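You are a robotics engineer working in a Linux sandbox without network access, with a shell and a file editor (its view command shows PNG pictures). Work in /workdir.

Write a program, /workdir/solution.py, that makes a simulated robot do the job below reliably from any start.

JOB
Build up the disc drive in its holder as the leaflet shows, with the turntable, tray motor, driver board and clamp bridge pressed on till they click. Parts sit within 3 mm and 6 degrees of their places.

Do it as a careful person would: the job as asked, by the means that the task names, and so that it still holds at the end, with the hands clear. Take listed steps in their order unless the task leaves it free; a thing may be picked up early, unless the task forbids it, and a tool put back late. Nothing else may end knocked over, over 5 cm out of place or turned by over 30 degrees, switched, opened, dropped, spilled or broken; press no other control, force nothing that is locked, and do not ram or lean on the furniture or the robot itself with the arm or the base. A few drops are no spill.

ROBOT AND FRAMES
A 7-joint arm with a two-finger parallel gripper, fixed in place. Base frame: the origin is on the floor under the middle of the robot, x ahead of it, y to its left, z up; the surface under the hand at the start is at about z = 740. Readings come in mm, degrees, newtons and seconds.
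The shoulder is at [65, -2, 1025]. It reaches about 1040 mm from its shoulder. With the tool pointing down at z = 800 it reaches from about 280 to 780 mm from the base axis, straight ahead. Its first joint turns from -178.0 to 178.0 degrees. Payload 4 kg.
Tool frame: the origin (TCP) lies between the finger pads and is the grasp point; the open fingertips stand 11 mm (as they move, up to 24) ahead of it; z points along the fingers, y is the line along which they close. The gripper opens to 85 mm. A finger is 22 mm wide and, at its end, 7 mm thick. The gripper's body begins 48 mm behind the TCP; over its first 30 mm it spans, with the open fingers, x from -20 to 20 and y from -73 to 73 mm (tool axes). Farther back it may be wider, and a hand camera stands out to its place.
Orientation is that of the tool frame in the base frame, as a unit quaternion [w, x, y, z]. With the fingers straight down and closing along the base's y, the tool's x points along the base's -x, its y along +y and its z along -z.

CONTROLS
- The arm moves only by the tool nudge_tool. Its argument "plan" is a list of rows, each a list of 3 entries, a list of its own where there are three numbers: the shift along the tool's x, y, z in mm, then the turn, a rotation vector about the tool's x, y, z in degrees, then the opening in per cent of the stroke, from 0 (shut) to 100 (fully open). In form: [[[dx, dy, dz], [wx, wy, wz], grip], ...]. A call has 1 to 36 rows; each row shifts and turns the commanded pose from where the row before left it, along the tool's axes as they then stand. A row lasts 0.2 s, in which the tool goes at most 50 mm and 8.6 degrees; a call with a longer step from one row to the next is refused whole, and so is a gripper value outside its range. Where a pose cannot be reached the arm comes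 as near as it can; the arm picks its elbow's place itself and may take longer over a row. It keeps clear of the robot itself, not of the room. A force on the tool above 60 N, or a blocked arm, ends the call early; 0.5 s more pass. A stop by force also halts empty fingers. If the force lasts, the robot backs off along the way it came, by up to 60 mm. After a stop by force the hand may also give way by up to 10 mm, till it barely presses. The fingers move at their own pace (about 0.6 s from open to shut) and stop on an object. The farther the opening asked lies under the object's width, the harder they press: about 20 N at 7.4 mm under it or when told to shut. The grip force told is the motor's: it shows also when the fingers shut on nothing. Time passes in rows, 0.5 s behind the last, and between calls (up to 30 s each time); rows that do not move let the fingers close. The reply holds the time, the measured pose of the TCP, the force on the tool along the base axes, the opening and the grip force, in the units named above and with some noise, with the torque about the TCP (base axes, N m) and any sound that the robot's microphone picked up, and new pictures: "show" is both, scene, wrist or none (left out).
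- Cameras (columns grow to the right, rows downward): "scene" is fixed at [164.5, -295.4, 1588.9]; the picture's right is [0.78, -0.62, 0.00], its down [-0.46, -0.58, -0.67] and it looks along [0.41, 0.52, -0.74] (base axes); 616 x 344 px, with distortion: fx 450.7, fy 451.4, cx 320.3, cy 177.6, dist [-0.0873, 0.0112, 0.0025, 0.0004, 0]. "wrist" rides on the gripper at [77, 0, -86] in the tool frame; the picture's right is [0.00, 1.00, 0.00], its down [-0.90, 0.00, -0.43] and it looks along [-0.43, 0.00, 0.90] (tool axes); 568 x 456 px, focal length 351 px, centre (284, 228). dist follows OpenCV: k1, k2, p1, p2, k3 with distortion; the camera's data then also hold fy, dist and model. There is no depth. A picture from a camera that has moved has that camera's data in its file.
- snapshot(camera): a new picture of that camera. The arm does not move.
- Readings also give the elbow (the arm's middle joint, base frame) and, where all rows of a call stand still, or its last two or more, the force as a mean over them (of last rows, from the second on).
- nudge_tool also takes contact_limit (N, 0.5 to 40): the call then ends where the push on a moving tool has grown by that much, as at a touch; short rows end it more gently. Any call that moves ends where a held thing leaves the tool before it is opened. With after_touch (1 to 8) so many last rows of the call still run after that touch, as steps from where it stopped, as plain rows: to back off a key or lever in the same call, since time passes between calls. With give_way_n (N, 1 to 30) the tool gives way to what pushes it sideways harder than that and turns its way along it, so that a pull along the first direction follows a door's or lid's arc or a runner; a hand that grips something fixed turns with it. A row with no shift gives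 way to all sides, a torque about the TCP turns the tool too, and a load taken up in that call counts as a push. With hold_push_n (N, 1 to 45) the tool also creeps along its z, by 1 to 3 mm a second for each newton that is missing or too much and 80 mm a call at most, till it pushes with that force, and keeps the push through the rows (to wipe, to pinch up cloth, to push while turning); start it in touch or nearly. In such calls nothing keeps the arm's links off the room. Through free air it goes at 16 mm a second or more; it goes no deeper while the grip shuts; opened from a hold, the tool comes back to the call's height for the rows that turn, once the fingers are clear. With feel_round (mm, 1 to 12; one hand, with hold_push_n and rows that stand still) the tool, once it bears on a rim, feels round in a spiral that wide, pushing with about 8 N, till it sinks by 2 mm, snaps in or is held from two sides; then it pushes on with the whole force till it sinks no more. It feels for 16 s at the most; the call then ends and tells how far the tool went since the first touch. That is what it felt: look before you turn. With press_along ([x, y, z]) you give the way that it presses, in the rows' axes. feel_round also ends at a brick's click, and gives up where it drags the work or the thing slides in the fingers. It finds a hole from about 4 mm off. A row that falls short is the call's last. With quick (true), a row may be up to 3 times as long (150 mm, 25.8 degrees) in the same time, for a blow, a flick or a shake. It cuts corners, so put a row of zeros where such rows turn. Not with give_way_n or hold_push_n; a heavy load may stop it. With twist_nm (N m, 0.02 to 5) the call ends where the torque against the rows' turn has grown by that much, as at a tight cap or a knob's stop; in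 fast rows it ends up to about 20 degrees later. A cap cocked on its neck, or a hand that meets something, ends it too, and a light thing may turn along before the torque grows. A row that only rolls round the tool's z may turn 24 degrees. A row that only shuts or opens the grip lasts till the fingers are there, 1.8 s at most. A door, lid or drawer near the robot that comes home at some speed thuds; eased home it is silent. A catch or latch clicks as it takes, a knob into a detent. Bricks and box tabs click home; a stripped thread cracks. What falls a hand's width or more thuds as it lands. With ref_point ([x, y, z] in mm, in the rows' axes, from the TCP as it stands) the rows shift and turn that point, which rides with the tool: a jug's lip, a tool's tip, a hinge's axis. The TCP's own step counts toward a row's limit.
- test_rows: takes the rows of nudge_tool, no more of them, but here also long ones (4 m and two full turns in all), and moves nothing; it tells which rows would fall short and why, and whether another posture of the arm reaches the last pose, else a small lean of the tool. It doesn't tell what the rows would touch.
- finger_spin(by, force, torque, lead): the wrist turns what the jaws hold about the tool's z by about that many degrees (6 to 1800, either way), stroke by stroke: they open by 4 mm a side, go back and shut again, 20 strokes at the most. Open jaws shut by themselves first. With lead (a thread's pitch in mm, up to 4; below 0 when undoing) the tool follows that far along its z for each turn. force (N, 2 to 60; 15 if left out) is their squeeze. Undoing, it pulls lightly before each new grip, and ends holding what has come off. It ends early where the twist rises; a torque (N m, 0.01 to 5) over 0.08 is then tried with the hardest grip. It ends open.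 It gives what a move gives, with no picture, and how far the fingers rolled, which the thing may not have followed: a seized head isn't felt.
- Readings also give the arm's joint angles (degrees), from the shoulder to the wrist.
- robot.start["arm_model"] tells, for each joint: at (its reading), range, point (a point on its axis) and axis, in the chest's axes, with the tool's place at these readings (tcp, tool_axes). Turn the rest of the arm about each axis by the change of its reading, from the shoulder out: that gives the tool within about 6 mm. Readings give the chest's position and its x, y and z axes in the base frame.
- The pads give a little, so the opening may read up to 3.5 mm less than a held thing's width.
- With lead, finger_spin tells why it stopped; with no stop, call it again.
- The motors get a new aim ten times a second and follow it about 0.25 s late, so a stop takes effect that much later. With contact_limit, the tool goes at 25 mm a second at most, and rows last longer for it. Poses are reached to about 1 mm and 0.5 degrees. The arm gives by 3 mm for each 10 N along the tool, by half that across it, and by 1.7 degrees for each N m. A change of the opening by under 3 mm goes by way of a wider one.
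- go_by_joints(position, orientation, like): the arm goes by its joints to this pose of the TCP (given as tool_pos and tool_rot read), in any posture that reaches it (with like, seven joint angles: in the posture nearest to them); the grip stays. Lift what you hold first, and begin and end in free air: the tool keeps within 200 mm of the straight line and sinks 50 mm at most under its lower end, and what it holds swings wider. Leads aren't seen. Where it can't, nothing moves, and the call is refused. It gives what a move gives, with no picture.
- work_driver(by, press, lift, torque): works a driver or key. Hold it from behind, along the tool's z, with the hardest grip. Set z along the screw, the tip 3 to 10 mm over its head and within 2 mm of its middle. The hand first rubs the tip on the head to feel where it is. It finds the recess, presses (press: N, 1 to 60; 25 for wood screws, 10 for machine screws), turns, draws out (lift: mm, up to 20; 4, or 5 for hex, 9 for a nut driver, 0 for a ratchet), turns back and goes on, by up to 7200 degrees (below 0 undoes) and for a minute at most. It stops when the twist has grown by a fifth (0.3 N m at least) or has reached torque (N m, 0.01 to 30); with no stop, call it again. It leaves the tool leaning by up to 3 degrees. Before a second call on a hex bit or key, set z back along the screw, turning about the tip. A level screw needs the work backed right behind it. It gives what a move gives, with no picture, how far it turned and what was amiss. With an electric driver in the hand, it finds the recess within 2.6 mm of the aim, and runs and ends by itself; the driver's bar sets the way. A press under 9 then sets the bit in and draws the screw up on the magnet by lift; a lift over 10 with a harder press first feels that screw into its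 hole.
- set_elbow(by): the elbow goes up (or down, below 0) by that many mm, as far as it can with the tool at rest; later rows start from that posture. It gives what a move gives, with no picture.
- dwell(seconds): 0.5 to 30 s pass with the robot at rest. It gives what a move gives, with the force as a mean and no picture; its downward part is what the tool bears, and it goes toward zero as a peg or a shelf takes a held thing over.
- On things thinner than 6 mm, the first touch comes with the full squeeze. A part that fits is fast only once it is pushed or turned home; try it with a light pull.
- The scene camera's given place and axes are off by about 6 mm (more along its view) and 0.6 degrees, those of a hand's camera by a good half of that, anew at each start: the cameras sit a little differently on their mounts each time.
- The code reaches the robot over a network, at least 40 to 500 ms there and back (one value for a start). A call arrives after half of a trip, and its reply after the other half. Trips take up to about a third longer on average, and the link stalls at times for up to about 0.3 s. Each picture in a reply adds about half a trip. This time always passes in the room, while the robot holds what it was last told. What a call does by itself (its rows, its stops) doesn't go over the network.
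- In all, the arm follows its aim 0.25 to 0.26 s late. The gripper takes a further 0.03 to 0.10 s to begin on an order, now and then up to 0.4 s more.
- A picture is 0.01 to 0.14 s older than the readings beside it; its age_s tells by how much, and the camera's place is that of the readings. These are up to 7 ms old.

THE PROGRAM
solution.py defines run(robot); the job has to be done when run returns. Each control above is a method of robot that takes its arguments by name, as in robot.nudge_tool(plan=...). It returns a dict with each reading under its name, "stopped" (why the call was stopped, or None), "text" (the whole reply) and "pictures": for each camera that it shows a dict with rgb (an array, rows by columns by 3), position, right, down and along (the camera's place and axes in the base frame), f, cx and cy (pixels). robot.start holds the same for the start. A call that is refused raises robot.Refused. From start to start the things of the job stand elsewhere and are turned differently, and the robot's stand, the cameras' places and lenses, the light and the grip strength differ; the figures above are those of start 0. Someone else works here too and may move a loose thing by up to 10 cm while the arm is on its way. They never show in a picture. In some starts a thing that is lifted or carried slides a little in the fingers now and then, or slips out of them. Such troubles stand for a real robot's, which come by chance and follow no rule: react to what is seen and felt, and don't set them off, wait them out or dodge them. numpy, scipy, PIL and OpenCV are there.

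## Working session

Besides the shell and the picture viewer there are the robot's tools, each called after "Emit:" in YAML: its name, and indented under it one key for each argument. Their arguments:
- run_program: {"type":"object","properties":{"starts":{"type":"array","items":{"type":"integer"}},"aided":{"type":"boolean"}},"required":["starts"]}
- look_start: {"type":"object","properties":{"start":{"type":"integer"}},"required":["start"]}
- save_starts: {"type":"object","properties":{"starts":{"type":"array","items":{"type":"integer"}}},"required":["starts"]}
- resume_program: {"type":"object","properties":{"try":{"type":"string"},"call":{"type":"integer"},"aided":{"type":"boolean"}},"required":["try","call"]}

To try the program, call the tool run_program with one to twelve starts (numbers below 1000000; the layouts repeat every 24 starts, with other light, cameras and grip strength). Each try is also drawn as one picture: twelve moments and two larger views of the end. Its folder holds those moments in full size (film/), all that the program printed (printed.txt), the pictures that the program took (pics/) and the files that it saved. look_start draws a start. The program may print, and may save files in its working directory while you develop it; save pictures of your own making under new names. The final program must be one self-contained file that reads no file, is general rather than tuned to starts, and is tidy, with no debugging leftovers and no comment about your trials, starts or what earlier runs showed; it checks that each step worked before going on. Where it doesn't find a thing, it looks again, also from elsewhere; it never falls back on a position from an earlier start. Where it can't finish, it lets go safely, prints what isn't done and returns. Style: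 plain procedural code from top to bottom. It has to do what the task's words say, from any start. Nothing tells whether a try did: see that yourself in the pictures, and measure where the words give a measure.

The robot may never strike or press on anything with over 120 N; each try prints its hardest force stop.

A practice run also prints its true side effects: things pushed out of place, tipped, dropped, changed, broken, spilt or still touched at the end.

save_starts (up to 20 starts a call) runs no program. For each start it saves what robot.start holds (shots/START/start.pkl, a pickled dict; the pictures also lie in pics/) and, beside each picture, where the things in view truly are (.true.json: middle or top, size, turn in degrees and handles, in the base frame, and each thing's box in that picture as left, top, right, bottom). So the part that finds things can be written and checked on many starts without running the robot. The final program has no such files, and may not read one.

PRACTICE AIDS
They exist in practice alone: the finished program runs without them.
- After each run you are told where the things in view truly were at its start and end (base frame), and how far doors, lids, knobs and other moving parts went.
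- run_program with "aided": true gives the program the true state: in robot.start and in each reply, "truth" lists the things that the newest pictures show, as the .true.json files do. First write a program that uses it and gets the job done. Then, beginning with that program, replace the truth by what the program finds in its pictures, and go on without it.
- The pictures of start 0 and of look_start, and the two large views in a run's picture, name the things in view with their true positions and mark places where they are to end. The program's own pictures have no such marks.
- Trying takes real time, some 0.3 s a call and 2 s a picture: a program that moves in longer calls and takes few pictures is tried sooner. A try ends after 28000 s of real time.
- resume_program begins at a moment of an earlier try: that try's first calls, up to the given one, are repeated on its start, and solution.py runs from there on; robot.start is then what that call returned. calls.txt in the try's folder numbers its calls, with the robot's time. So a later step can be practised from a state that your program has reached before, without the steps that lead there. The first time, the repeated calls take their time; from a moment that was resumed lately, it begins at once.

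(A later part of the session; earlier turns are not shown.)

```bash
cd /workdir; cat src/1_geometry.py src/2_models.py
```

```text
"""Builds up the disc drive in its holder, in the order of the leaflet.

Every part is described by a few boxes and cylinders. These models are fitted to the edges in the
hand camera's pictures: to find the parts, to see how one sits in the fingers, and to check it in
its seat. Lengths are in mm, angles in degrees, poses are 4 x 4 matrices in the base frame.
"""
from functools import lru_cache
from itertools import product
from types import SimpleNamespace as Record

import cv2
import numpy as np
from scipy.spatial.transform import Rotation

inv = np.linalg.inv
norm = np.linalg.norm


# ---------------------------------------------------------------- geometry

def rot(x=0.0, y=0.0, z=0.0):
    """Rotation matrix of a rotation vector."""
    return cv2.Rodrigues(np.radians([x, y, z]))[0]


def rotvec(R):
    return Rotation.from_matrix(R).as_rotvec(degrees=True)


def pose(p=(0, 0, 0), R=np.eye(3)):
    T = np.eye(4)
    T[:3, :3], T[:3, 3] = R, p
    return T


def apply(T, points):
    return np.asarray(points, float) @ T[:3, :3].T + T[:3, 3]


def shifted(T, by):
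    return pose(by) @ T


def unit(v):
    return v / np.maximum(norm(v, axis=-1, keepdims=True), 1e-9)


def wrap(angle):
    return (angle + 180) % 360 - 180


def heading(v):
    return np.degrees(np.arctan2(v[1], v[0]))


def angle_between(a, b):
    return np.degrees(np.arccos(np.clip(unit(a) @ unit(b), -1, 1)))


def turn_onto(a, b):
    """The smallest rotation vector that takes direction a to direction b."""
    return unit(np.cross(a, b)) * angle_between(a, b)


def is_near(A, B, distance, angle):
    """Whether two poses lie within a distance and an angle of each other."""
    return norm(A[:3, 3] - B[:3, 3]) < distance and np.sum(A[:3, :3] * B[:3, :3]) > 1 + 2 * np.cos(np.radians(angle))


UP = np.array([0.0, 0.0, 1.0])
DOWNWARD = rot(x=180)


# ---------------------------------------------------------------- models of boxes and cylinders

def box(x, y, size_x, size_y, z0, z1, colour=None):
    return Record(form='box', low=np.array([x - size_x / 2, y - size_y / 2, z0]),
                  high=np.array([x + size_x / 2, y + size_y / 2, z1]), colour=colour)


def cylinder(x, y, radius, z0, z1, colour=None, top_radius=None):
    bounds = box(x, y, *[2 * (top_radius or radius)] * 2, z0, z1)
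    return Record(form='cylinder', x=x, y=y, z0=z0, z1=z1, r0=radius, r1=top_radius or radius, colour=colour,
                  low=bounds.low, high=bounds.high)


def disc(x, y, radius, z, colour=None):
    """A round hole or mark in a level face."""
    return cylinder(x, y, radius, z - 0.02, z + 0.02, colour)


def patch(x, y, size_x, size_y, z, colour=None):
    """A square hole or mark in a level face."""
    return box(x, y, size_x, size_y, z - 0.02, z + 0.02, colour)


def make_model(shapes, step):
    """Points along the shapes' edges, `step` apart, and the shapes as arrays for ray casting."""
    points, tangents, flanks = [], [], []
    boxes = [s for s in shapes if s.form == 'box']
    cylinders = [s for s in shapes if s.form == 'cylinder']
    for s in boxes:
        size = s.high - s.low
        for axis in np.flatnonzero(size > 0.1):
            n = max(1, round(size[axis] / step))
            along = np.outer((np.arange(n) + 0.5) / n, np.eye(3)[axis])
            for corner in np.ndindex(2, 2, 2):
                if corner[axis] == 0 and (corner[2] or size[2] > 0.1):
                    points.append(s.low + (along + corner) * size)
                    tangents.append(np.tile(np.eye(3)[axis], (n, 1)))
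    for s in cylinders:
        height = s.z1 - s.z0
        for z, r in [(s.z1, s.r1), (s.z0, s.r0)][:2 if height > 0.1 else 1]:
            a = np.linspace(0, 2 * np.pi, max(8, round(2 * np.pi * r / step)), endpoint=False)
            points.append(np.c_[s.x + r * np.cos(a), s.y + r * np.sin(a), z + 0 * a])
            tangents.append(np.c_[-np.sin(a), np.cos(a), 0 * a])
        n = round(height / step)
        for t in (np.arange(n) + 0.5) / max(n, 1):
            flanks.append((s.x, s.y, s.z0 + t * height, s.r0 + t * (s.r1 - s.r0), (s.r1 - s.r0) / height))
    points = np.vstack(points)
    low, high = points.min(0), points.max(0)
    lows, highs = np.float32([(s.low, s.high) for s in boxes + cylinders]).transpose(1, 2, 0)[..., None]
    return Record(points=points, tangents=np.vstack(tangents), flanks=np.reshape(flanks, (-1, 5)),
                  lows=lows, highs=highs, round=slice(len(boxes), None),
                  colours=[s.colour for s in boxes + cylinders], middle=(low + high) / 2,
                  corners=low + np.array(list(np.ndindex(2, 2, 2))) * (high - low))


def cast(model, origins, directions, shrink=0.0):
    """For each ray and shape: how far along the ray the shape begins (inf if it is missed)."""
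    o = np.float32(origins).reshape(-1, 3).T
    d = np.float32(np.where(abs(directions) < 1e-7, 1e-7, directions)).reshape(-1, 3).T
    low, high = model.lows + np.float32(shrink), model.highs - np.float32(shrink)
    enter, leave = np.float32(0), np.where((low < high).all(0), np.float32(np.inf), np.float32(-1))
    for axis in range(3):
        a, b = (low[axis] - o[axis]) / d[axis], (high[axis] - o[axis]) / d[axis]
        enter, leave = np.maximum(enter, np.minimum(a, b)), np.minimum(leave, np.maximum(a, b))
    low, high = low[:, model.round], high[:, model.round]
    x, y = (low[:2] + high[:2]) / 2 - o[:2, None]
    square = d[0] ** 2 + d[1] ** 2
    nearest = (x * d[0] + y * d[1]) / square
    half = np.sqrt(np.maximum((high[0] - low[0]) ** 2 / 4 - (x * d[1] - y * d[0]) ** 2 / square, 0) / square)
    enter[model.round] = np.maximum(enter[model.round], nearest - half)
    leave[model.round] = np.minimum(leave[model.round], nearest + half)
    return np.where(enter < leave, enter, np.inf).T


def may_hide(thing, points, eye):
    """Whether a thing's bounding box comes between some of the points and an eye."""
    back, corners = inv(thing.T), thing.kind.model.corners
    points, eye = apply(back, points), apply(back, eye)
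    a, b = (corners[[0, -1], None] - points) / (eye - points + 1e-9)
    return (np.maximum(np.minimum(a, b).max(1), 0) < np.maximum(a, b).min(1)).any()


def blocked(model, points, eye, shrink=0.12):
    """Which points the model hides from an eye (all in the model's frame)."""
    return (cast(model, points, eye - points, shrink) < 1).any(1)


def outline(model, eye):
    """The model's edge points and tangents, with its cylinders' contours as seen from an eye."""
    centre, radius, slope = model.flanks[:, :3], model.flanks[:, 3:4], model.flanks[:, 4:]
    to_eye = eye - centre
    cosine = (radius + slope * to_eye[:, 2:])[:, 0] / np.maximum(np.hypot(to_eye[:, 0], to_eye[:, 1]), 1e-6)
    real = abs(cosine) < 0.97
    points, tangents = [model.points], [model.tangents]
    for side in (1, -1):
        a = np.arctan2(to_eye[:, 1], to_eye[:, 0]) + side * np.arccos(np.clip(cosine, -1, 1))
        outward = np.c_[np.cos(a), np.sin(a), 0 * a]
        points.append((centre + outward * radius)[real])
        tangents.append((outward * slope + UP)[real])
    return np.vstack(points), np.vstack(tangents)


# ---------------------------------------------------------------- the things of the job
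# Each thing's z points up and its y away from the drive's gear end, as it sits in the drive.

SIDES = (-1, 1)


def pin(x, y, radius, z0, z1):
    return [cylinder(x, y, radius, z0, z1 - 2), cylinder(x, y, radius, z1 - 2, z1, top_radius=radius / 2)]


def frame_shapes():
    """The drive frame in its holder; z = 0 is the frame's floor."""
    shapes = [box(0, 0, 163, 185, -8, -2.9, 'metal'), box(0, 0, 124, 168, -2.9, 0, 'black'),
              box(-47, -58, 7.2, 41.5, 0, 8.1, 'white'), disc(-19.25, -58, 13.2, 2.3)]
    shapes += pin(3, -58, 1.9, 0, 21.1) + pin(30, -58, 2.35, 0, 14.1)
    for a in SIDES:
        shapes += [box(a * 60.6, 0, 2.8, 168, 0, 9, 'black'), box(0, a * 82.6, 124, 2.8, 0, 9, 'black'),
                   box(a * 54, -4, 9.7, 13.9, 0, 38.9, 'black'),
                   box(a * 66.6, 0, 5.6, 24, -2.9, 6.1, 'white'), box(0, a * 88.6, 16, 5.6, -2.9, 6.1, 'white')]
        shapes += pin(a * 54, -4, 2.4, 38.9, 46.9) + pin(a * 38, -20, 2.4, 0, 20.1) + pin(a * 38, 68, 2.4, 0, 20.1)
        for b in SIDES:
            shapes += [box(a * 66.6, b * 77.9, 5.6, 27, -2.9, 6.1, 'white'), disc(a * 75.9, b * 54.4, 4, -2.2),
                       box(a * 54.4, b * 88.6, 16, 5.6, -2.9, 6.1, 'white')]
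    return shapes


def deck_shapes():
    shapes = [box(0, 0, 92.2, 104.1, 0, 2, 'metal'), patch(0, 20, 21.8, 41.8, 2),
              cylinder(0, -28, 13, 2, 11, 'olive'), cylinder(0, -28, 1.9, 11, 18)]
    for a in SIDES:
        shapes += [disc(a * 38, b * 44, 3, 2) for b in SIDES]
        shapes += [box(a * 17, y, 9.9, 7.6, 2, 10.8, 'black') for y in (-8, 48)]
    return shapes


def bridge_shapes():
    shapes = [box(0, 0, 122.3, 34.1, 0, 3, 'metal'), disc(0, 0, 8.5, 3)]
    for a in SIDES:
        shapes += [disc(a * 54, 0, 2.7, 3), patch(a * 32, 0, 17.9, 9.8, 3), box(0, a * 16.3, 92, 1.5, 3, 8.7, 'metal')]
    return shapes


def damper_shapes(colour):
    return [cylinder(0, 0, 7.3, 0, 4.5, colour), cylinder(0, 0, 7.3, 6.4, 10.9, colour),
            disc(0, 0, 2.65, 10.9), disc(0, 0, 2.65, 0)]


def kind(name, colour, shapes, step, holds=(), turns=(0,), reversible=False, lying=np.eye(3)):
    """A kind of thing and the colour that marks it. turns: turns about its z that leave it the same;
    reversible: either end may be up; lying: how it usually rests."""
    return Record(name=name, colour=colour, model=make_model(shapes, step), step=step, holds=holds, turns=turns,
                  reversible=reversible, lying=lying)


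def hold(at, width, depths, angles, pitch=0):
    """A way to grip: the point between the pads, the width there, how far the fingertips go past that
    point, the headings of the tool's x in the thing's frame, and the tool's pitch to the thing's z."""
    return Record(at=np.array(at, float), width=width, depths=depths, angles=angles, pitch=pitch)


ROUND = tuple(range(0, 360, 10))
ALONG_X, ALONG_Y = (90, 270), (0, 180)

FRAME = kind('drive frame', 'black', frame_shapes(), 3.0)
GREY_BOARD = kind('grey parts board', 'grey', [box(0, 0, 188, 238, -8, 0, 'grey'), cylinder(0, -35, 1.7, 0, 13.5)]
                  + [box(55 + a * 2.6, 85, 2.5, 43, 0, 10.6) for a in SIDES]
                  + [box(x, y, 5.7, 12, 0, 10) for x in (-68.3, -22.3) for y in (68.3, 102.3)], 3.0)
DARK_BOARD = kind('dark parts board', 'black', [box(0, 0, 149, 239, -8, 0, 'black')]
                  + [box(a * 44, 64, 7.8, 37.5, 0, 9.8) for a in SIDES]
                  + [box(a * 26, -50, 7.8, 90, 0, 9.8) for a in SIDES], 4.0)

LEAFLET = kind('leaflet', 'white', [box(0, 154, 430, 310, -2, 0, 'white')], 6.0, lying=rot(x=59))

DAMPER_HOLDS = [hold((0, 0, 5.45), 14.6, (4, 2.5, 1, -0.5), ROUND)]
ORANGE_DAMPER = kind('orange damper', 'orange', damper_shapes('orange'), 1.0, DAMPER_HOLDS, ROUND, True)
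BLUE_DAMPER = kind('blue damper', 'blue', damper_shapes('blue'), 1.0, DAMPER_HOLDS, ROUND, True)
DECK = kind('motor deck', 'olive', deck_shapes(), 2.0, [hold((0, -28, 6.5), 26, (3.3, 2.3, 0.5), ALONG_Y),
                                                        hold((17, 20, 6.5), 63.6, (3.3, 1.5), ALONG_X)])
ROD = kind('guide rod', 'glint', [cylinder(0, 0, 2, 0, 60, 'glint')], 1.2,
           [hold((0, 0, 30), 4, (1.3,), ROUND, 90)], ROUND, True, rot(x=-90))
SLED = kind('laser sled', 'orange', [box(0, 0, 29.4, 21.5, 0, 5.9, 'metal'), box(0, 0, 45.8, 21.6, 5.9, 11.6, 'metal'),
                           box(0, -2.5, 17.4, 13.4, 11.6, 14.9, 'black'), patch(0, 8, 40.3, 5.8, 11.6, 'orange'),
                           disc(0, -3.5, 3, 14.9, 'blue')], 1.3,
            [hold((0, 0, 8.7), 21.6, (5, 3), ALONG_Y), hold((0, 0, 8.7), 45.8, (2.3,), ALONG_X)])
TURNTABLE = kind('turntable', 'black', [cylinder(0, 0, 14.6, 0, 7.6, 'black'), disc(0, 0, 11.5, 7.6, 'black'),
                               cylinder(0, 0, 7.5, 7.6, 11.7, 'grey', 5.5)], 1.3,
                 [hold((0, 0, 3.8), 29.2, (2.6, 1.4), ROUND)], ROUND)
LARGE_GEAR = kind('large gear', 'white', [cylinder(0, 0, 20, 0, 7, 'white'), cylinder(0, 0, 6.8, 7, 11.8, 'white'),
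                                 disc(0, 0, 2.75, 11.8), disc(0, 0, 2.75, 0)], 1.3,
                  [hold((0, 0, 9.4), 13.6, (1.6,), ROUND), hold((0, 0, 3.5), 38, (2.3, 1.2), ROUND)], ROUND)
TRAY_MOTOR = kind('tray motor', 'olive', [cylinder(0, 0, 11.9, 0, 11, 'olive'), cylinder(0, 0, 4.85, 13.3, 19.1, 'yellow')],
                  1.1, [hold((0, 0, 5.5), 23.8, (2, 0.5), ROUND)], ROUND)
DOUBLE_GEAR = kind('double gear', 'yellow', [cylinder(0, 0, 6.9, 0, 13, 'yellow'), cylinder(0, 0, 18, 13, 19.1, 'yellow'),
                                   disc(0, 0, 2.1, 19.1), disc(0, 0, 2.1, 0)], 1.3,
                   [hold((0, 0, 16), 34, (4, 2.5), ROUND)], ROUND)
DRIVER_BOARD = kind('driver board', 'green', [box(0, 0, 1.6, 36.2, 0, 28, 'green'), box(2.9, 10, 4.2, 12, 20.5, 27.3, 'white'),
                                     box(1.9, -7, 2.2, 12, 10.5, 22, 'black')], 1.2,
                    [hold((0, 0, 21), 36, (6,), ALONG_Y)])
BRIDGE = kind('clamp bridge', 'metal', bridge_shapes(), 2.0, [hold((0, 0, 4.3), 34, (5.5, 4), ALONG_Y)], (0, 180))
CLAMPER = kind('disc clamper', 'white', [cylinder(0, 0, 7.3, 0, 5, 'white'), cylinder(0, 0, 13, 5, 18.1, 'white'),
                                cylinder(0, 0, 13, 18.1, 19.1, 'white', 12), disc(0, 0, 8, 19.1, 'metal')], 1.2,
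               [hold((0, 0, 12), 26, (5, 3), ROUND)], ROUND)


def step(thing, seat, entry, clicks=False):
    """A step of the leaflet: the seat in the frame, and how far over the seat the part first engages."""
    return Record(kind=thing, seat=seat, entry=entry, clicks=clicks)


STEPS = [step(BLUE_DAMPER, pose((-38, 68, 0)), 20), step(BLUE_DAMPER, pose((38, 68, 0)), 20),
         step(ORANGE_DAMPER, pose((-38, -20, 0)), 20), step(ORANGE_DAMPER, pose((38, -20, 0)), 20),
         step(DECK, pose((0, 24, 11)), 9),
         step(ROD, pose((-17, 14, 19), rot(x=-90)), 5), step(ROD, pose((17, 14, 19), rot(x=-90)), 5),
         step(SLED, pose((0, 44, 15.3)), 6),
         step(TURNTABLE, pose((0, -4, 23)), 6, True),
         step(LARGE_GEAR, pose((30, -58, 0)), 14), step(TRAY_MOTOR, pose((-19.25, -58, 0)), 2.5, True),
         step(DOUBLE_GEAR, pose((3, -58, 0)), 21),
         step(DRIVER_BOARD, pose((-47, -58, 0)), 8, True),
         step(BRIDGE, pose((0, -4, 39)), 8, True),
         step(CLAMPER, pose((0, -4, 37)), 5)]


# ---------------------------------------------------------------- the hand

STROKE = 85.0
PAD_THICKNESS = 6.7
CAMERA_IN_TOOL = pose((76.8, 0, -86), rot(y=-25.5) @ rot(z=90))


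def fingertip(gap):
    """How far the fingertips stand ahead of the TCP at this opening."""
    return float(np.interp(gap, [0, 12, 25, 38, 51, 68, 85], [24.1, 24.2, 23.9, 22.8, 20.8, 16.6, 11]))


def finger_shapes(gap, inner_gap=None):
    """Pads and links at an opening; with inner_gap, the pads sweep on to that one."""
    inner_gap = gap if inner_gap is None else inner_gap
    tip, outer = fingertip(gap), gap / 2 + PAD_THICKNESS
    shapes = []
    for a in SIDES:
        shapes += [box(0, a * (outer + inner_gap / 2) / 2, 22, outer - inner_gap / 2, tip - 37.5, fingertip(inner_gap)),
                   box(0, a * (outer + 3.5), 16, 7, tip - 37.5, tip - 10),
                   box(0, a * (gap / 2 + 13), 36, 25, tip - 70, tip - 35),
                   box(0, a * (gap / 4 + 36), 26, 28, -70, tip - 46)]
    return shapes


BODY_SHAPES = [box(0, 0, 40, 146, -78, -48), box(0, 0, 150, 100, -200, -78), box(77, 0, 48, 48, -125, -68),
               box(0, 0, 100, 100, -360, -200)]
```

```bash
cd /workdir; cat src/3_fit.py src/5_motion.py
```

```text
# ---------------------------------------------------------------- fitting models to pictures

state = Record()


def camera_pose(view):
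    return shifted(view.given, -state.offset) @ state.mount


def pixels(view, points):
    """Where points given in the camera's frame appear."""
    return view.centre + view.focal * points[..., :2] / np.maximum(points[..., 2:], 1)


def project(view, points):
    return pixels(view, apply(inv(camera_pose(view)), points))


def rays(view, uv):
    """Directions in the base frame of the rays through pixels."""
    flat = (np.asarray(uv, float) - view.centre) / view.focal
    return np.concatenate([flat, np.ones_like(flat[..., :1])], -1) @ camera_pose(view)[:3, :3].T


def on_level(view, uv, z):
    """The points at height z that pixels show."""
    eye, d = camera_pose(view)[:3, 3], rays(view, uv)
    return eye + d * (z - eye[2]) / np.minimum(d[..., 2:], -0.05)


def sample(image, uv, border=cv2.BORDER_REPLICATE):
    uv = uv.astype(np.float32)
    return cv2.remap(image, uv[..., 0], uv[..., 1], cv2.INTER_LINEAR, borderMode=border)


def is_clear(view, uv):
    """Which pixels lie inside the picture and are not covered by the hand."""
    height, width = view.clear.shape
    ij = np.clip(np.round(uv), 0, [width - 1, height - 1]).astype(int)
    return view.clear[ij[..., 1], ij[..., 0]] > 0


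def without(mask, view, part, margin):
    """A copy of a mask with a part's outline, and `margin` pixels round it, taken out."""
    hull = cv2.convexHull(np.round(project(view, apply(part.T, part.kind.model.points)).clip(-999, 999)).astype(np.int32))
    return cv2.polylines(cv2.fillConvexPoly(mask.copy(), hull, 0), [hull], True, 0, 2 * margin)


def edge_field(image):
    """For each pixel a complex number: how clear its edge is (0 to 1), at twice the angle of its normal."""
    slope = (cv2.Sobel(image, -1, 1, 0) + 1j * cv2.Sobel(image, -1, 0, 1)) / 8
    field = (slope ** 2).sum(2) / (image.mean(2) + 10)
    return field / (abs(field) + 0.5)


def make_view(picture, gap, holding=False):
    """A picture of the hand camera, with a mask of what the fingers leave in sight."""
    u, _, vt = np.linalg.svd(np.array([picture['right'], picture['down'], picture['along']]).T)
    view = Record(given=pose(picture['position'], u @ vt), focal=picture['f'], shades=None, maps={},
                  centre=np.array([picture['cx'], picture['cy']]) - 0.5,
                  image=cv2.GaussianBlur(picture['rgb'].astype(np.float32), (0, 0), 0.6))
    view.clear = np.pad(np.ones(np.subtract(view.image.shape[:2], 6), np.uint8), 3)
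    to_camera = inv(CAMERA_IN_TOOL @ state.mount)
    for s in finger_shapes(gap + 1.0 * holding):
        corners = s.low + np.array(list(np.ndindex(2, 2, 2))) * (s.high - s.low)
        if holding and s.high[2] > fingertip(gap) - 1:
            corners[:, 0] = s.high[0]
        hull = cv2.convexHull(np.round(pixels(view, apply(to_camera, corners))).astype(np.int32))
        cv2.fillConvexPoly(view.clear, hull, 0)
        cv2.polylines(view.clear, [hull], True, 0, 1 if holding else state.hand_margin)
    view.edges = (edge_field(view.image) * view.clear).astype(np.complex64)
    return view


def visible_edges(model, T, view, covers=()):
    """The edge points that a view shows: in the camera's frame, as pixels, and their normals in the picture."""
    camera = camera_pose(view)
    M = inv(camera) @ T
    eye = inv(M)[:3, 3]
    points, tangents = outline(model, eye)
    seen = apply(M, points)
    uv = pixels(view, seen)
    along = pixels(view, seen + 0.1 * tangents @ M[:3, :3].T) - uv
    i = np.flatnonzero(is_clear(view, uv) & (seen[:, 2] > 20) & (norm(along, axis=1) * seen[:, 2] > 0.03 * view.focal))
    i = i[~blocked(model, points[i], eye)]
    for thing in covers:
        if may_hide(thing, apply(T, points[::7]), camera[:3, 3]):
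            back = inv(thing.T)
            i = i[~blocked(thing.kind.model, apply(back @ T, points[i]), apply(back, camera[:3, 3]), 0.4)]
    along = unit(along[i])
    return seen[i], uv[i], np.c_[-along[:, 1], along[:, 0]]


def find_edges(view, uv, normals, reach):
    """Looks along each normal for a strong, near edge: its distance in pixels and its weight (0 to 1)."""
    s = np.arange(-np.ceil(reach) - 1, np.ceil(reach) + 1.01, 0.5)
    line = uv[:, None] + s[:, None] * normals[:, None]
    across = np.c_[normals[:, 1], -normals[:, 0]][:, None]
    profile = sum(sample(view.image, line + k * across) for k in (-1, 0, 1)) / 3
    slope = norm(profile[:, 2:] - profile[:, :-2], axis=2)
    contrast = slope / np.sqrt(profile[:, 1:-1].mean(2) + 10)
    weight = contrast ** 2 / (contrast ** 2 + 0.36)
    peak = (slope[:, 1:-1] >= slope[:, :-2]) & (slope[:, 1:-1] > slope[:, 2:])
    merit = peak * (weight * np.sqrt(np.minimum(contrast, 4)))[:, 1:-1] * np.exp(-(s[2:-2] / reach) ** 2)
    row, j = np.arange(len(uv)), merit.argmax(1)
    a, b, c = slope[row, j], slope[row, j + 1], slope[row, j + 2]
    found = peak[row, j]
    distance = s[j + 2] + 0.25 * (a - c) / np.minimum(a - 2 * b + c, -1e-6)
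    return np.where(found, distance, reach), found * weight[row, j + 1]


def shifted_sums(image, uv, weights, reach):
    """Weighted sums of an image's pixels, for every common shift of up to `reach` pixels."""
    windows = np.lib.stride_tricks.sliding_window_view(image, (2 * reach + 1,) * 2)
    u, v = np.round(uv).astype(int).T - reach
    inside = (u >= 0) & (v >= 0) & (u < windows.shape[1]) & (v < windows.shape[0])
    return np.tensordot(weights[inside].astype(image.dtype), windows[v[inside], u[inside]], 1).real


def shift_scores(view, uv, normals, reach, most=150):
    """How well edge points meet the picture's edges, on average, for every common shift."""
    some = slice(None, None, 1 + len(uv) // most)
    wanted = (normals[some, 0] - 1j * normals[some, 1]) ** 2
    return shifted_sums(view.edges, uv[some], wanted / (len(wanted) + 5), reach)


def common_shift(view, uv, normals, reach):
    """The shift and zoom that bring edge points best onto the picture's edges, as distances along the normals."""
    spread, zooms = uv - uv.mean(0), np.linspace(-0.05, 0.05, 11)
    scores = np.array([shift_scores(view, uv + z * spread, normals, reach, 400) for z in zooms])
    k, v, u = np.unravel_index(scores.argmax(), scores.shape)
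    return (normals * (zooms[k] * spread + [u - reach, v - reach])).sum(1)


def fit(model, T, views, reaches, slack=(20, 20, 20, 40, 40, 40), axes=None, covers=(), calibrate=False):
    """Moves a model until its edges lie on those in the views; gives the new pose.

    reaches: how many pixels to search in each round. slack: how far the pose may be off, as shifts along
    and turns about the axes of the pose `axes`. With calibrate, the camera's mount is fitted as well.
    """
    axes = pose(apply(T, model.middle)) if axes is None else axes
    stiffness = np.r_[1 / np.square(slack), [0.05] * 3 + [100] * 3 if calibrate else [1e12] * 6]
    moved = np.zeros(12)
    degree = np.pi / 180
    for reach in reaches:
        A, b = np.diag(stiffness), -stiffness * moved
        for view in views:
            seen, uv, normals = visible_edges(model, T, view, covers)
            if len(seen) < 6:
                continue
            if reach > 8:
                distance, weight = common_shift(view, uv, normals, reach), np.full(len(uv), 0.1)
            else:
                distance, weight = find_edges(view, uv, normals, reach)
                weight = weight / (1 + (distance / max(reach / 2.5, 0.6)) ** 2) ** 2
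            pull = view.focal / seen[:, 2:] * np.c_[normals, -(normals * seen[:, :2]).sum(1) / seen[:, 2]]
            M = inv(axes) @ camera_pose(view)
            turned = pull @ M[:3, :3].T
            J = np.c_[turned, degree * np.cross(apply(M, seen), turned), -pull, -degree * np.cross(seen, pull)]
            A += J.T @ (J * weight[:, None])
            b += J.T @ (weight * distance)
        change = np.linalg.solve(A, b)
        moved += change
        T = axes @ pose(change[:3], rot(*change[3:6])) @ inv(axes) @ T
        if calibrate:
            state.mount = state.mount @ pose(change[6:9], rot(*change[9:]))
    return T


def edge_support(model, T, view, covers=()):
    """The share of the model's edges that a view confirms, and how many edge points it shows."""
    _, uv, normals = visible_edges(model, T, view, covers)
    if len(uv) < 6:
        return 0.0, 0
    distance, weight = find_edges(view, uv, normals, 1.5)
    return float(np.mean(weight * np.exp(-0.5 * (distance / 0.8) ** 2))), len(uv)


def shapes_at(model, T, view, uv, covers=()):
    """The pixels that nothing else covers, and the model's shape that each of them shows (-1 for none)."""
    uv = uv[is_clear(view, uv)]
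    eye, directions = camera_pose(view)[:3, 3], rays(view, uv)
    depth = cast(model, apply(inv(T), eye), directions @ T[:3, :3])
    nearest, shown = depth.min(1), np.full(len(uv), True)
    for thing in covers:
        if may_hide(thing, apply(T, model.points[::7]), eye):
            other = cast(thing.kind.model, apply(inv(thing.T), eye), directions @ thing.T[:3, :3], 0.4).min(1)
            shown &= (nearest <= other) | (nearest == np.inf)
    return uv[shown], np.where(nearest < np.inf, depth.argmin(1), -1)[shown]


# ---------------------------------------------------------------- moving the arm

SHOULDER = np.array([65.0, 0.0, 1025.0])
UPPER_ARM, FOREARM, HAND = 421.0, 314.0, 310.0
ROW_SHIFT, ROW_TURN, ROWS_PER_CALL = 48.0, 8.3, 36
TRAVEL_HEIGHT = 115.0


class Mishap(Exception):
    """Something did not go as planned; the step can be tried again."""


class Trouble(Exception):
    """A step cannot be done."""


def tool_turn(psi, pitch=0.0, roll=0.0):
    """The tool pointing down with its camera side at heading psi; pitch lifts the camera side."""
    return rot(z=psi) @ rot(y=-pitch) @ rot(x=roll) @ DOWNWARD


def split_turn(T):
    """A tool pose's heading, and its lean from straight down as a rotation vector."""
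    lean = turn_onto(-UP, T[:3, 2])
    return heading(rot(*-lean) @ T[:3, 0]), lean


def wrist_of(T):
    return T[:3, 3] - HAND * T[:3, 2] - SHOULDER


def last_joint(T):
    """About the angle of the last joint at a tool pose."""
    return wrap(split_turn(T)[0] - heading(wrist_of(T)))


def reachable(T):
    """Whether the arm reaches a tool pose with its elbow up and room to spare in its joints."""
    wrist = wrist_of(T)
    far = norm(wrist)
    if not 275 < far < UPPER_ARM + FOREARM - 12 or np.hypot(*wrist[:2]) < 130 or abs(last_joint(T)) > 150:
        return False
    ahead = (far ** 2 + UPPER_ARM ** 2 - FOREARM ** 2) / (2 * far)
    elbow = unit(wrist) * ahead + unit(UP - wrist * wrist[2] / far ** 2) * np.sqrt(UPPER_ARM ** 2 - ahead ** 2)
    return angle_between(wrist - elbow, T[:3, 2]) < 108


def note(reading):
    w, x, y, z = reading['tool_rot']
    state.reading = reading
    state.tool = pose(reading['tool_pos'], Rotation.from_quat([x, y, z, w]).as_matrix())


def poses_between(start, goal, shift):
    """Row by row from one pose to another, the way round that keeps the last joint within its range."""
    (psi, lean), (_, goal_lean) = split_turn(start), split_turn(goal)
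    turn = last_joint(goal) - last_joint(start) + wrap(heading(wrist_of(goal)) - heading(wrist_of(start)))
    way = goal[:3, 3] - start[:3, 3]
    n = int(np.ceil(max(1, norm(way) / shift, 1.1 * np.hypot(turn, norm(goal_lean - lean)) / ROW_TURN)))
    return [pose(start[:3, 3] + t * way, rot(*lean + t * (goal_lean - lean)) @ tool_turn(psi + t * turn))
            for t in np.arange(1, n + 1) / n]


def nudge(rows, **options):
    note(state.robot.nudge_tool(plan=rows, **options))
    state.sounds += [line for line in state.reading['text'].splitlines() if line.startswith('heard')]


def move(*goals, gap=None, shift=ROW_SHIFT, rest=0, picture=False, **options):
    """Takes the tool through poses in straight lines. Gives False if a touch or the arm's reach ends it early."""
    state.gap = state.gap if gap is None else float(np.clip(gap, 0, STROKE))
    poses = [state.tool]
    for goal in goals:
        if goal is goals[-1] or not is_near(poses[-1], goal, 0.1, 0.1):
            poses += poses_between(poses[-1], goal, shift)
    poses += [poses[-1]] * rest
    steps = [inv(a) @ b for a, b in zip(poses, poses[1:])]
    rows = [[s[:3, 3].tolist(), rotvec(s[:3, :3]).tolist(), 100 * state.gap / STROKE] for s in steps]
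    for first in range(0, len(rows), ROWS_PER_CALL):
        if picture and first + ROWS_PER_CALL >= len(rows):
            options['show'] = 'wrist'
        nudge(rows[first:first + ROWS_PER_CALL], **options)
        if state.reading['stopped'] or 'out of reach' in state.reading['text']:
            return False
    return True


def move_by_joints(goal):
    """Goes to a pose high over the table in the upright posture, whatever the posture before."""
    x, y, z, w = Rotation.from_matrix(goal[:3, :3]).as_quat()
    note(state.robot.go_by_joints(position=goal[:3, 3].tolist(), orientation=[w, x, y, z],
                                  like=[heading(wrist_of(goal)), 10, 0, 100, 0, 50, last_joint(goal)]))


def raise_elbow():
    """Turning the tool swings the elbow aside; this sets it upright again."""
    if abs(state.reading['joint angles'][2]) > 20:
        note(state.robot.set_elbow(by=200))


def at_travel_height(T):
    return shifted(T, UP * max(state.table_z + TRAVEL_HEIGHT - T[2, 3], 0))


def travel(goal, **options):
    """Up to the travelling height, across, and down to a pose."""
    if not move(at_travel_height(state.tool), at_travel_height(goal), goal, **options):
        raise Mishap('the arm was stopped on its way')


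def settle(goal):
    """Corrects the pose until the reading is close to it."""
    for share in (0.9, 0.6, 0.5):
        if not is_near(state.tool, goal, 0.45, 0.5):
            error = inv(state.tool) @ goal
            move(state.tool @ pose(share * error[:3, 3], rot(*share * rotvec(error[:3, :3]))), rest=1)


def press(force, seconds, **options):
    """Presses straight down with a force."""
    move(rest=round(5 * seconds), hold_push_n=force, press_along=(-state.tool[2, :3]).tolist(), **options)


def take_view(holding=False):
    """The hand camera's picture from the last move. Its given place is set against the tool's reading."""
    picture = state.reading['pictures']['wrist']
    state.offsets.append(picture['position'] - apply(state.tool, CAMERA_IN_TOOL[:3, 3]))
    state.offset = np.mean(state.offsets, 0)
    return make_view(picture, state.reading['finger_gap'], holding)


def view_from(T):
    travel(T, gap=STROKE, rest=1, picture=True)
    return take_view()


def camera_at(target, height, psi, pitch, aside=(0, 0)):
    """The tool pose that has the camera `height` over a point and looking at it, but moved aside."""
    camera = pose(R=tool_turn(psi, pitch) @ CAMERA_IN_TOOL[:3, :3])
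    sight = camera[:3, :3] @ [0, -0.2, 1]
    camera[:3, 3] = target + sight * height / sight[2] + rot(z=psi)[:, :2] @ aside
    return camera @ inv(CAMERA_IN_TOOL)


def camera_over(target, height, aside=(0, 0)):
    """Likewise, from as straight above as the arm allows."""
    poses = [camera_at(target, height, heading(target - SHOULDER), pitch, aside)
             for pitch in (25, 15, 33, 5, 41, -5, -15, 49)]
    return next(filter(reachable, poses), None)
```

```bash
cd /workdir; cat src/4_find.py
```

```text
# ---------------------------------------------------------------- finding things

# Ranges of warmth, greenness and lightness: logarithms, measured against the table's colour.
COLOURS = {'table': ((-0.07, 0.08), (-0.03, 0.03), (-0.9, 0.35)),
           'black': ((0.24, 0.40), (-0.08, -0.01), (-4.0, -0.25)),
           'grey': ((0.31, 0.35), (-0.04, -0.01), (-0.3, 0.45)),
           'metal': ((0.24, 0.33), (-0.07, -0.035), (-0.2, 1.2)),
           'white': ((0.38, 0.44), (-0.06, -0.01), (0.1, 1.2)),
           'olive': ((0.46, 0.58), (-0.02, 0.05), (-0.8, 1.2)),
           'orange': ((1.0, 3.5), (-0.15, 0.14), (-1.3, 0.6)),
           'yellow': ((0.8, 1.6), (0.13, 0.4), (-1.0, 0.8)),
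           'green': ((0.2, 0.5), (0.15, 0.9), (-1.8, 0.2)),
           'blue': ((-1.6, -0.3), (-0.08, 0.1), (-1.3, 0.6)),
           'glint': ((0.08, 0.38), (-0.07, 0.0), (-0.8, 1.2))}
COLOUR_SLACK = (0.03, 0.02, 0.15)
LEVELS = (0, 8, 18)
CONVINCING = 0.65
PAST_ROD_ENDS = np.array([np.arange(-14, -3), np.arange(64, 75)])[..., None] * UP
TILT_RINGS = ((0, 1), (25, 6), (50, 8), (90, 12), (135, 8), (180, 1))


def shades(rgb):
    red, green, blue = np.moveaxis(np.log(rgb + 2), -1, 0)
    return np.stack([red - blue, green - (red + blue) / 2, (red + green + blue) / 3], -1)


def table_shade(views):
    """The table's colour: the commonest one among the cooler half of all pixels."""
    values = np.vstack([shades(view.image[view.clear > 0][::20]) for view in views])
    values = values[values[:, 0] < np.median(values[:, 0])]
    counts, bounds = np.histogram(values[:, 0], np.arange(-1, 1, 0.02))
    return np.median(values[abs(values[:, 0] - bounds[counts.argmax()] - 0.01) < 0.04], 0)


def colour_map(view, colour):
    """How well each pixel has this colour, from 0 to 1.

    A glint must also stand out from what is round it; glare may hide any of the light colours.
    """
    if view.shades is None:
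        view.shades = (shades(view.image) - state.table_shade).astype(np.float32)
        table = (abs(view.shades[..., 0]) < 0.06) & (view.shades[..., 2] > -0.8)
        if table.mean() > 0.03:
            view.shades[..., 2] -= np.median(view.shades[table, 2])
    if colour not in view.maps:
        low, high = np.float32(COLOURS[colour]).T
        excess = (view.shades - np.clip(view.shades, low, high)) / np.float32(COLOUR_SLACK)
        match = np.exp(-np.square(excess).sum(2))
        if colour == 'glint':
            round_about = shades(cv2.medianBlur(view.image.astype(np.uint8), 19).astype(np.float32))
            warmer, _, lighter = np.moveaxis(shades(view.image) - round_about, -1, 0)
            grain = cv2.GaussianBlur(abs(lighter - cv2.GaussianBlur(lighter, (0, 0), 1.5)), (0, 0), 1.2)
            match *= np.clip(4 * abs(warmer) + 4 * np.maximum(lighter, 0) + 12 * grain - 0.2, 0, 1)
        elif colour in ('metal', 'olive', 'white'):
            match[view.image.max(2) > 243] = 0.6
        view.maps[colour] = (match * view.clear).astype(np.float32)
    return view.maps[colour]


def make_grid(low, high, cell):
    xy = np.stack(np.meshgrid(np.arange(low[0], high[0], cell), np.arange(low[1], high[1], cell)), -1)
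    return Record(low=xy[0, 0], cell=cell, xy=xy)


def onto_grid(view, image, grid, z):
    """What a picture shows on a level grid at height z."""
    M = inv(camera_pose(view))[:3] @ [[grid.cell, 0, grid.low[0]], [0, grid.cell, grid.low[1]], [0, 0, z], [0, 0, 1]]
    K = np.array([[view.focal, 0, view.centre[0]], [0, view.focal, view.centre[1]], [0, 0, 1]])
    return cv2.warpPerspective(image, K @ M, grid.xy.shape[1::-1], flags=cv2.INTER_LINEAR | cv2.WARP_INVERSE_MAP)


def colour_on_grid(views, colour, grid, z):
    """The mean of the views' colour maps on a level grid."""
    seen = sum(onto_grid(view, np.float32(view.clear), grid, z) for view in views)
    return sum(onto_grid(view, colour_map(view, colour), grid, z) for view in views) / (seen + 0.2)


def from_above(model, T, grid):
    """The height of a model over each cell of a grid (-inf where it is not), and the shape on top there."""
    heights, shapes = np.full(grid.xy.shape[:2], -np.inf), np.full(grid.xy.shape[:2], -1)
    corners = apply(T, model.corners)[:, :2]
    near = ((grid.xy >= corners.min(0)) & (grid.xy <= corners.max(0))).all(2)
    depth = cast(model, apply(inv(T), np.c_[grid.xy[near], np.full(near.sum(), 2000)]), -T[2, :3])
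    heights[near], shapes[near] = 2000 - depth.min(1), depth.argmin(1)
    return heights, np.where(heights > -np.inf, shapes, -1)


def on_grid(grid, values, points):
    """The values of the cells under points."""
    i, j = (((points[..., k] - grid.low[k]) / grid.cell + 0.5).astype(int) for k in (0, 1))
    return values.reshape(-1, *values.shape[2:]).take(j * values.shape[1] + i, 0, mode='clip')


def add_to_ground(thing):
    """Enters a thing that stays where it is into the height map."""
    ground = state.ground
    ground.heights = np.maximum(ground.heights, from_above(thing.kind.model, thing.T, ground)[0])
    ground.least, ground.most = cv2.erode(ground.heights, np.ones((4, 4))), cv2.dilate(ground.heights, np.ones((4, 4)))


def resting(thing, T, shifts=np.zeros((1, 3))):
    """How plausible it is, from 0 to 1, that a loose thing lies so: not in the ground, nor far over it."""
    model = thing.model
    points = apply(T, np.vstack([model.points[::1 + len(model.points) // 60], model.flanks[::3, :3]]))
    points[len(points) - len(model.flanks[::3]):, 2] -= model.flanks[::3, 3] * np.hypot(*T[:2, 2])
    points = points + shifts[:, None]
    sunk = (on_grid(state.ground, state.ground.least, points) - points[..., 2]).max(1)
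    afloat = (points[..., 2] - on_grid(state.ground, state.ground.most, points)).min(1)
    sunk, afloat = np.maximum([sunk, afloat], 1) - 1
    return np.exp(-(sunk / 2.5) ** 2) * (0.6 + 0.4 * np.exp(-(afloat / 2) ** 2))


def templates(thing, cell):
    """Weights for the colours of a resting thing seen from above; and the heights of its mark and its middle."""
    model = thing.model
    T = pose(-thing.lying @ model.middle, thing.lying)
    corners = apply(T, model.corners)
    border = int(np.ceil(max(4, corners[:, :2].min() / -12) / cell))
    half = cell * (np.ceil(norm(corners[:, :2], axis=1).max() / cell) + border + 7 * (thing is ROD))
    grid = make_grid((-half, -half), (half + cell / 2,) * 2, cell)
    heights, shapes = from_above(model, T, grid)
    colours = np.array(model.colours + [None])[shapes]
    weights = {c: (colours == c) / np.sqrt((colours == c).sum()) for c in set(colours.flat) - {None}}
    weights[thing.colour] *= 2
    total = sum(w.sum() for w in weights.values())
    ring = (cv2.dilate(np.uint8(shapes >= 0), np.ones((2 * border + 1,) * 2)) > 0) & (shapes < 0)
    ring = ring / ring.sum()
    if thing is ROD:
        past_ends = (abs(grid.xy[..., 0]) < 2) & (abs(grid.xy[..., 1]) > 33)
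        ring += 0.7 * past_ends / past_ends.sum()
    weights[thing.colour] -= weights[thing.colour].sum() * ring
    mark = np.median(heights[colours == thing.colour])
    return {c: np.float32(w / total) for c, w in weights.items()}, mark - corners[:, 2].min(), -corners[:, 2].min()


def candidates(thing, views, low, high, levels, count):
    """The likeliest places of a thing by its colours, as poses of its middle."""
    grid = make_grid(low, high, 1.4 if thing is ROD else max(thing.step, 2.0))
    weights, mark, middle = templates(thing, grid.cell)
    size = len(weights[thing.colour])
    turn = 360 if len(thing.turns) == 1 else 180 if len(thing.turns) == 2 or thing is ROD else 1
    best, where = np.zeros(grid.xy.shape[:2], np.float32), np.zeros(grid.xy.shape[:2] + (2,))
    for level in levels:
        maps = {c: colour_on_grid(views, c, grid, state.table_z + level + mark) for c in weights}
        for yaw in np.arange(0, turn, 6 if thing is ROD else 10):
            M = cv2.getRotationMatrix2D((size // 2, size // 2), -yaw, 1)
            score = sum(cv2.filter2D(maps[c], -1, cv2.warpAffine(w, M, (size, size)), borderType=cv2.BORDER_CONSTANT)
                        for c, w in weights.items())
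            where[score > best] = level, yaw
            best = np.maximum(best, score)
    for leaflet in state.leaflet:
        best[cv2.dilate(np.uint8(from_above(LEAFLET.model, leaflet.T, grid)[0] > 0), np.ones((13, 13))) > 0] = 0
    found = []
    while len(found) < count and best.max() > 0.04:
        at = np.unravel_index(best.argmax(), best.shape)
        found.append(pose((*grid.xy[at], state.table_z + where[at][0] + middle), rot(z=where[at][1])))
        best[norm(grid.xy - grid.xy[at], axis=2) < np.clip(0.3 * size * grid.cell, 12, 20 if thing.holds else 60)] = 0
    return found


def attitudes(thing, T):
    """Ways a part may lie, as turns (base axes) from the level pose T."""
    if thing is ROD:
        return [rot(z=yaw) @ rot(*tilt * np.cross(UP, T[:3, 2])) for yaw in (-3, 0, 3) for tilt in (0, -11, 11)]
    rings = TILT_RINGS[:4] if thing.reversible else TILT_RINGS if thing.turns is ROUND else ((0, 1), (13, 6))
    tilts = [rot(*rot(z=360 * k / n) @ [tilt, 0, 0]) for tilt, n in rings for k in range(n)]
    return [R @ rot(z=yaw) for R in tilts for yaw in ((0, 180) if len(thing.turns) == 1 else (0,))]


def showing(views, point, count=4):
    """The nearest views that show a point."""
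    views = [view for view in views if is_clear(view, project(view, point))]
    return sorted(views, key=lambda view: norm(view.given[:3, 3] - point))[:count]


def colour_samples(thing, T, view, covers=()):
    """Pixels by the colour that they should have; under None, those round the thing."""
    corners = project(view, apply(T, thing.model.corners))
    middle, size, turn = cv2.minAreaRect(np.float32(np.clip(corners, -200, 800)))
    spread = np.mgrid[-0.5:0.5:26j, -0.5:0.5:26j].reshape(2, -1).T * np.add(size, 8)
    uv, shapes = shapes_at(thing.model, T, view, middle + spread @ rot(z=turn)[:2, :2].T, covers)
    colours = np.array([c or 'any' for c in thing.model.colours] + [None])[shapes]
    return {c: uv[colours == c] for c in set(colours) - {'any'}}


def rod_likeness(T, view):
    """How much a view shows a thin, sparkling bar here, with the same ground on both sides and free ends."""
    middle = apply(T, ROD.model.middle)
    side = unit(np.cross(T[:3, 2], camera_pose(view)[:3, 3] - middle))
    along, across = np.meshgrid(np.arange(-44, 45.0), np.arange(-6, 6.1, 0.75))
    uv = project(view, middle + along[..., None] * T[:3, 2] + across[..., None] * side)
    strip = shades(sample(view.image, uv)) * [10, 10, 5]
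    clear = is_clear(view, uv).all(0)
    on_rod = clear & (abs(along[0]) < 28)
    if on_rod.sum() < 20:
        return 0.0
    uneven = norm(strip[1] - strip[-2], axis=1)
    apart = np.minimum(norm(strip - strip[1], axis=2), norm(strip - strip[-2], axis=2))
    ridge = np.clip(apart[6:11].max(0), 0, 1) / (1 + uneven ** 2)
    goes_on = np.clip(np.maximum(apart.max(0), uneven) - 0.3, 0, 1) * clear
    ends = sorted(np.median(goes_on[sign * along[0] > 33]) for sign in SIDES)
    sparkle = np.median(abs(np.diff(strip[6:11, on_rod, 2], 2)).max(0))
    darker = np.median((strip[[1, -2], :, 2].min(0) - strip[6:11, :, 2].min(0))[on_rod])
    return (np.mean(ridge[on_rod]) * (1 - 0.7 * ends[0]) * (1 - 0.3 * ends[1])
            * np.clip(sparkle / 0.25, 0.3, 1) * np.clip(2 - darker, 0, 1))


def gleam(T, views):
    """How much more it glints on a rod in this pose than beside it and past its ends."""
    total = 0.0
    for view in views:
        side = unit(np.cross(T[:3, 2], camera_pose(view)[:3, 3] - T[:3, 3]))
        along, across = np.meshgrid(np.arange(-7.5, 68), [-4, -3, -1.2, 0, 1.2, 3, 4])
        uv = project(view, T[:3, 3] + along[..., None] * T[:3, 2] + across[..., None] * side)
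        glint = sample(colour_map(view, 'glint'), uv)
        ridge = (glint[2:5].mean(0) - glint[[0, 1, 5, 6]].mean(0)) * is_clear(view, uv[3])
        total += ridge[8:-8].sum() - ridge[:8].sum() - ridge[-8:].sum()
    return total / 60 / max(len(views), 1)


def fit_rod(T, views, freedom):
    """Moves a rod to where it gleams most; freedom: rows of a shift and a turn (base axes) that it may make."""
    best = gleam(T, views)
    for size in (4, 2, 2, 1, 1, 0.5, 0.5, 0.25):
        for change in size * np.vstack([freedom, np.negative(freedom)]):
            other = shifted(turned(ROD, T, rot(*change[3:])), change[:3])
            if gleam(other, views) > best:
                T, best = other, gleam(other, views)
    return T


def colour_match(thing, T, view, covers):
    """How well the pixels on a thing have its colours, and those round it have not."""
    match = {c: sample(colour_map(view, c or thing.colour), uv[None]).mean()
             for c, uv in colour_samples(thing, T, view, covers).items()}
    spill = match.pop(None, 0)
    return np.sqrt(match[thing.colour] * np.mean(list(match.values()))) * (1 - spill) if thing.colour in match else 0.0


def agreement(thing, T, views, covers=()):
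    """How well a thing in this pose explains the views' edges and colours, from 0 to 1."""
    scores, counts = [0], [10]
    for view in views:
        support, count = edge_support(thing.model, T, view, covers)
        if count and thing is ROD:
            scores.append(rod_likeness(T, view) * np.sqrt(max(gleam(T, [view]), 0)))
        elif count:
            scores.append(support * colour_match(thing, T, view, covers))
        counts += [count] * bool(count)
    return float(np.average(scores, weights=counts))


def best_shift(thing, T, views, radius, covers=(), loose=False):
    """Shifts a pose by up to `radius` (along x, y, z) to where edges and colours agree most; gives score and pose."""
    shifts = np.mgrid[-1:1:15j, -1:1:15j, -1:1:9j].reshape(3, -1).T * radius
    middle = apply(T, thing.model.middle)
    total = 0.1 - 1e-4 * np.square(shifts).sum(1)
    for view in views:
        offsets = np.round(project(view, middle + shifts) - project(view, middle)).astype(int)
        reach = min(abs(offsets).max(), 40)
        scores = shift_scores(view, *visible_edges(thing.model, T, view, covers)[1:], reach)
        groups = [(c or thing.colour, uv[::1 + len(uv) // 120], 0.4 if c == thing.colour else 0.15 if c else -0.4)
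                  for c, uv in colour_samples(thing, T, view, covers).items()]
        if thing is ROD:
            groups.append(('glint', project(view, apply(T, PAST_ROD_ENDS)).reshape(-1, 2), -0.3))
        for colour, uv, weight in groups:
            scores += shifted_sums(colour_map(view, colour), uv, np.full(len(uv), weight / len(uv)), reach)
        total += scores[tuple(np.clip(offsets, -reach, reach).T[::-1] + reach)]
    if loose:
        total *= resting(thing, T, shifts)
    return total.max(), shifted(T, shifts[total.argmax()])


def middle_of(part):
    return apply(part.T, part.kind.model.middle)


def turned(thing, T, R):
    """A pose turned by R (base axes) about the thing's middle."""
    middle = apply(T, thing.model.middle)
    return pose(middle, R) @ shifted(T, -middle)


def levelled(thing, T):
    """The pose without tilt, on the ground that lies under the thing's middle."""
    axis = T[:3, 2]
    T = turned(thing, T, rot(*turn_onto(axis, axis * [1, 1, 0] if thing is ROD else UP)))
    floor = on_grid(state.ground, state.ground.least, apply(T, thing.model.middle))
    return shifted(T, UP * (floor - apply(T, thing.model.points)[:, 2].min()))


def fit_loose(thing, T, views, level=False):
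    """A loose part fitted to the edges, free to tilt or kept level."""
    if thing is ROD:
        along, side = T[:3, 2], unit(np.cross(UP, T[:3, 2]))
        freedom = [(*side, 0, 0, 0), (0, 0, 0, 0, 0, 2), (*along, 0, 0, 0), (0, 0, 1, 0, 0, 0), (0, 0, 0, *2 * side)]
        T = fit_rod(T, views, freedom[:3] if level else freedom)
    else:
        slack = (3, 3, 0.01, 0.01, 0.01, 15) if level else (3, 3, 3, 15, 15, 15)
        T = fit(thing.model, T, views, (8, 6, 4, 3, 2, 2, 1.5)[0 if thing.step >= 2 else 2:], slack, covers=state.covers)
    score = agreement(thing, T, views, state.covers) * resting(thing, T)[0]
    return Record(kind=thing, T=T, score=score * (1.2 if level else 1))


def best_of(thing, guesses, views, radius, count):
    """Fits the most promising guesses at a loose part, and the best one once more as lying level."""
    ranked = sorted((best_shift(thing, T, views, (radius,) * 3, state.covers, True) for T in guesses), key=lambda r: -r[0])
    best = max((fit_loose(thing, T, views) for _, T in ranked[:count]), key=lambda part: part.score)
    T = best_shift(thing, levelled(thing, best.T), views, (4, 4, 0), state.covers)[1]
    return max(best, fit_loose(thing, T, views, level=True), key=lambda part: part.score)


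def polish(part, views):
    """Tries other attitudes, and then poses round the best one, until none explains the views better."""
    thing = part.kind
    angle = 150 / norm(np.ptp(thing.model.corners, axis=0)) + 4
    level = levelled(thing, part.T)
    guesses = [turned(thing, level, R) for R in attitudes(thing, level)]
    for first in (True, False, False, False):
        other = best_of(thing, guesses, views, 7 if first else 4, 8)
        if other.score > part.score + 0.005:
            part = other
        elif not first:
            break
        guesses = [turned(thing, part.T, rot(*a * axis)) for a in (angle, -angle) for axis in np.eye(3)]
    return part


def find_parts(thing, views, low, high, count, taken=()):
    """Possible parts of one kind within a rectangle and away from the points taken, the best first."""
    found = []
    for place in candidates(thing, views, low, high, LEVELS, count):
        T = place @ pose(R=thing.lying) @ pose(-thing.model.middle)
        near = showing(views, place[:3, 3])
        turns = attitudes(thing, T)
        for tried in ([R for R in turns if R[2, 2] > 0.999], turns):
            part = best_of(thing, [turned(thing, T, R) for R in tried], near, 7, 3)
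            if all(norm(middle_of(part) - point) > 8 for point in taken):
                if part.score > CONVINCING:
                    return [part]
                taken = [*taken, middle_of(part)] if tried is turns else taken
                found += [part] * (tried is turns)
    return sorted(found, key=lambda part: -part.score)


def find_fixture(thing, views, low, high, others=()):
    """The best fit of something large that stands level on the table, apart from the others."""
    found = [Record(kind=thing, T=np.eye(4), score=0.0)]
    places = candidates(thing, views, low, high, (0,), 8)
    for place in [T for T in places if all(norm(T[:2, 3] - other.T[:2, 3]) > 120 for other in others)][:2]:
        for turn in (0, 180):
            T = place @ pose(R=rot(z=turn)) @ pose(-thing.model.middle)
            near = sorted(views, key=lambda view: -is_clear(view, project(view, apply(T, thing.model.points))).sum())[:4]
            T = fit(thing.model, T, near, (24, 14, 7, 7, 5, 4, 3, 2), slack=(30, 30, 0.01, 0.001, 0.001, 10))
            found.append(Record(kind=thing, T=T, score=agreement(thing, T, near)))
    return max(found, key=lambda fixture: fixture.score)


def find_leaflet(views, low, high):
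    """The leaflet leans back from its foot: the long near side of the largest white patch."""
    grid = make_grid(low, high, 2.0)
    white = np.uint8(colour_on_grid(views, 'white', grid, state.table_z) > 0.35)
    white = cv2.morphologyEx(white, cv2.MORPH_OPEN, np.ones((3, 3)))
    patches = cv2.findContours(white, cv2.RETR_EXTERNAL, cv2.CHAIN_APPROX_SIMPLE)[0]
    if not patches or cv2.contourArea(max(patches, key=cv2.contourArea)) < 1500:
        return []
    hull = cv2.convexHull(max(patches, key=cv2.contourArea))
    corners = grid.low + grid.cell * cv2.approxPolyDP(hull, 3, True)[:, 0]
    a, b = max(zip(corners, np.roll(corners, -1, 0)), key=lambda side: side[0][1] - side[1][1])
    return [Record(kind=LEAFLET, T=pose((*(a + b) / 2, state.table_z), rot(z=heading(b - a)) @ LEAFLET.lying))]
```

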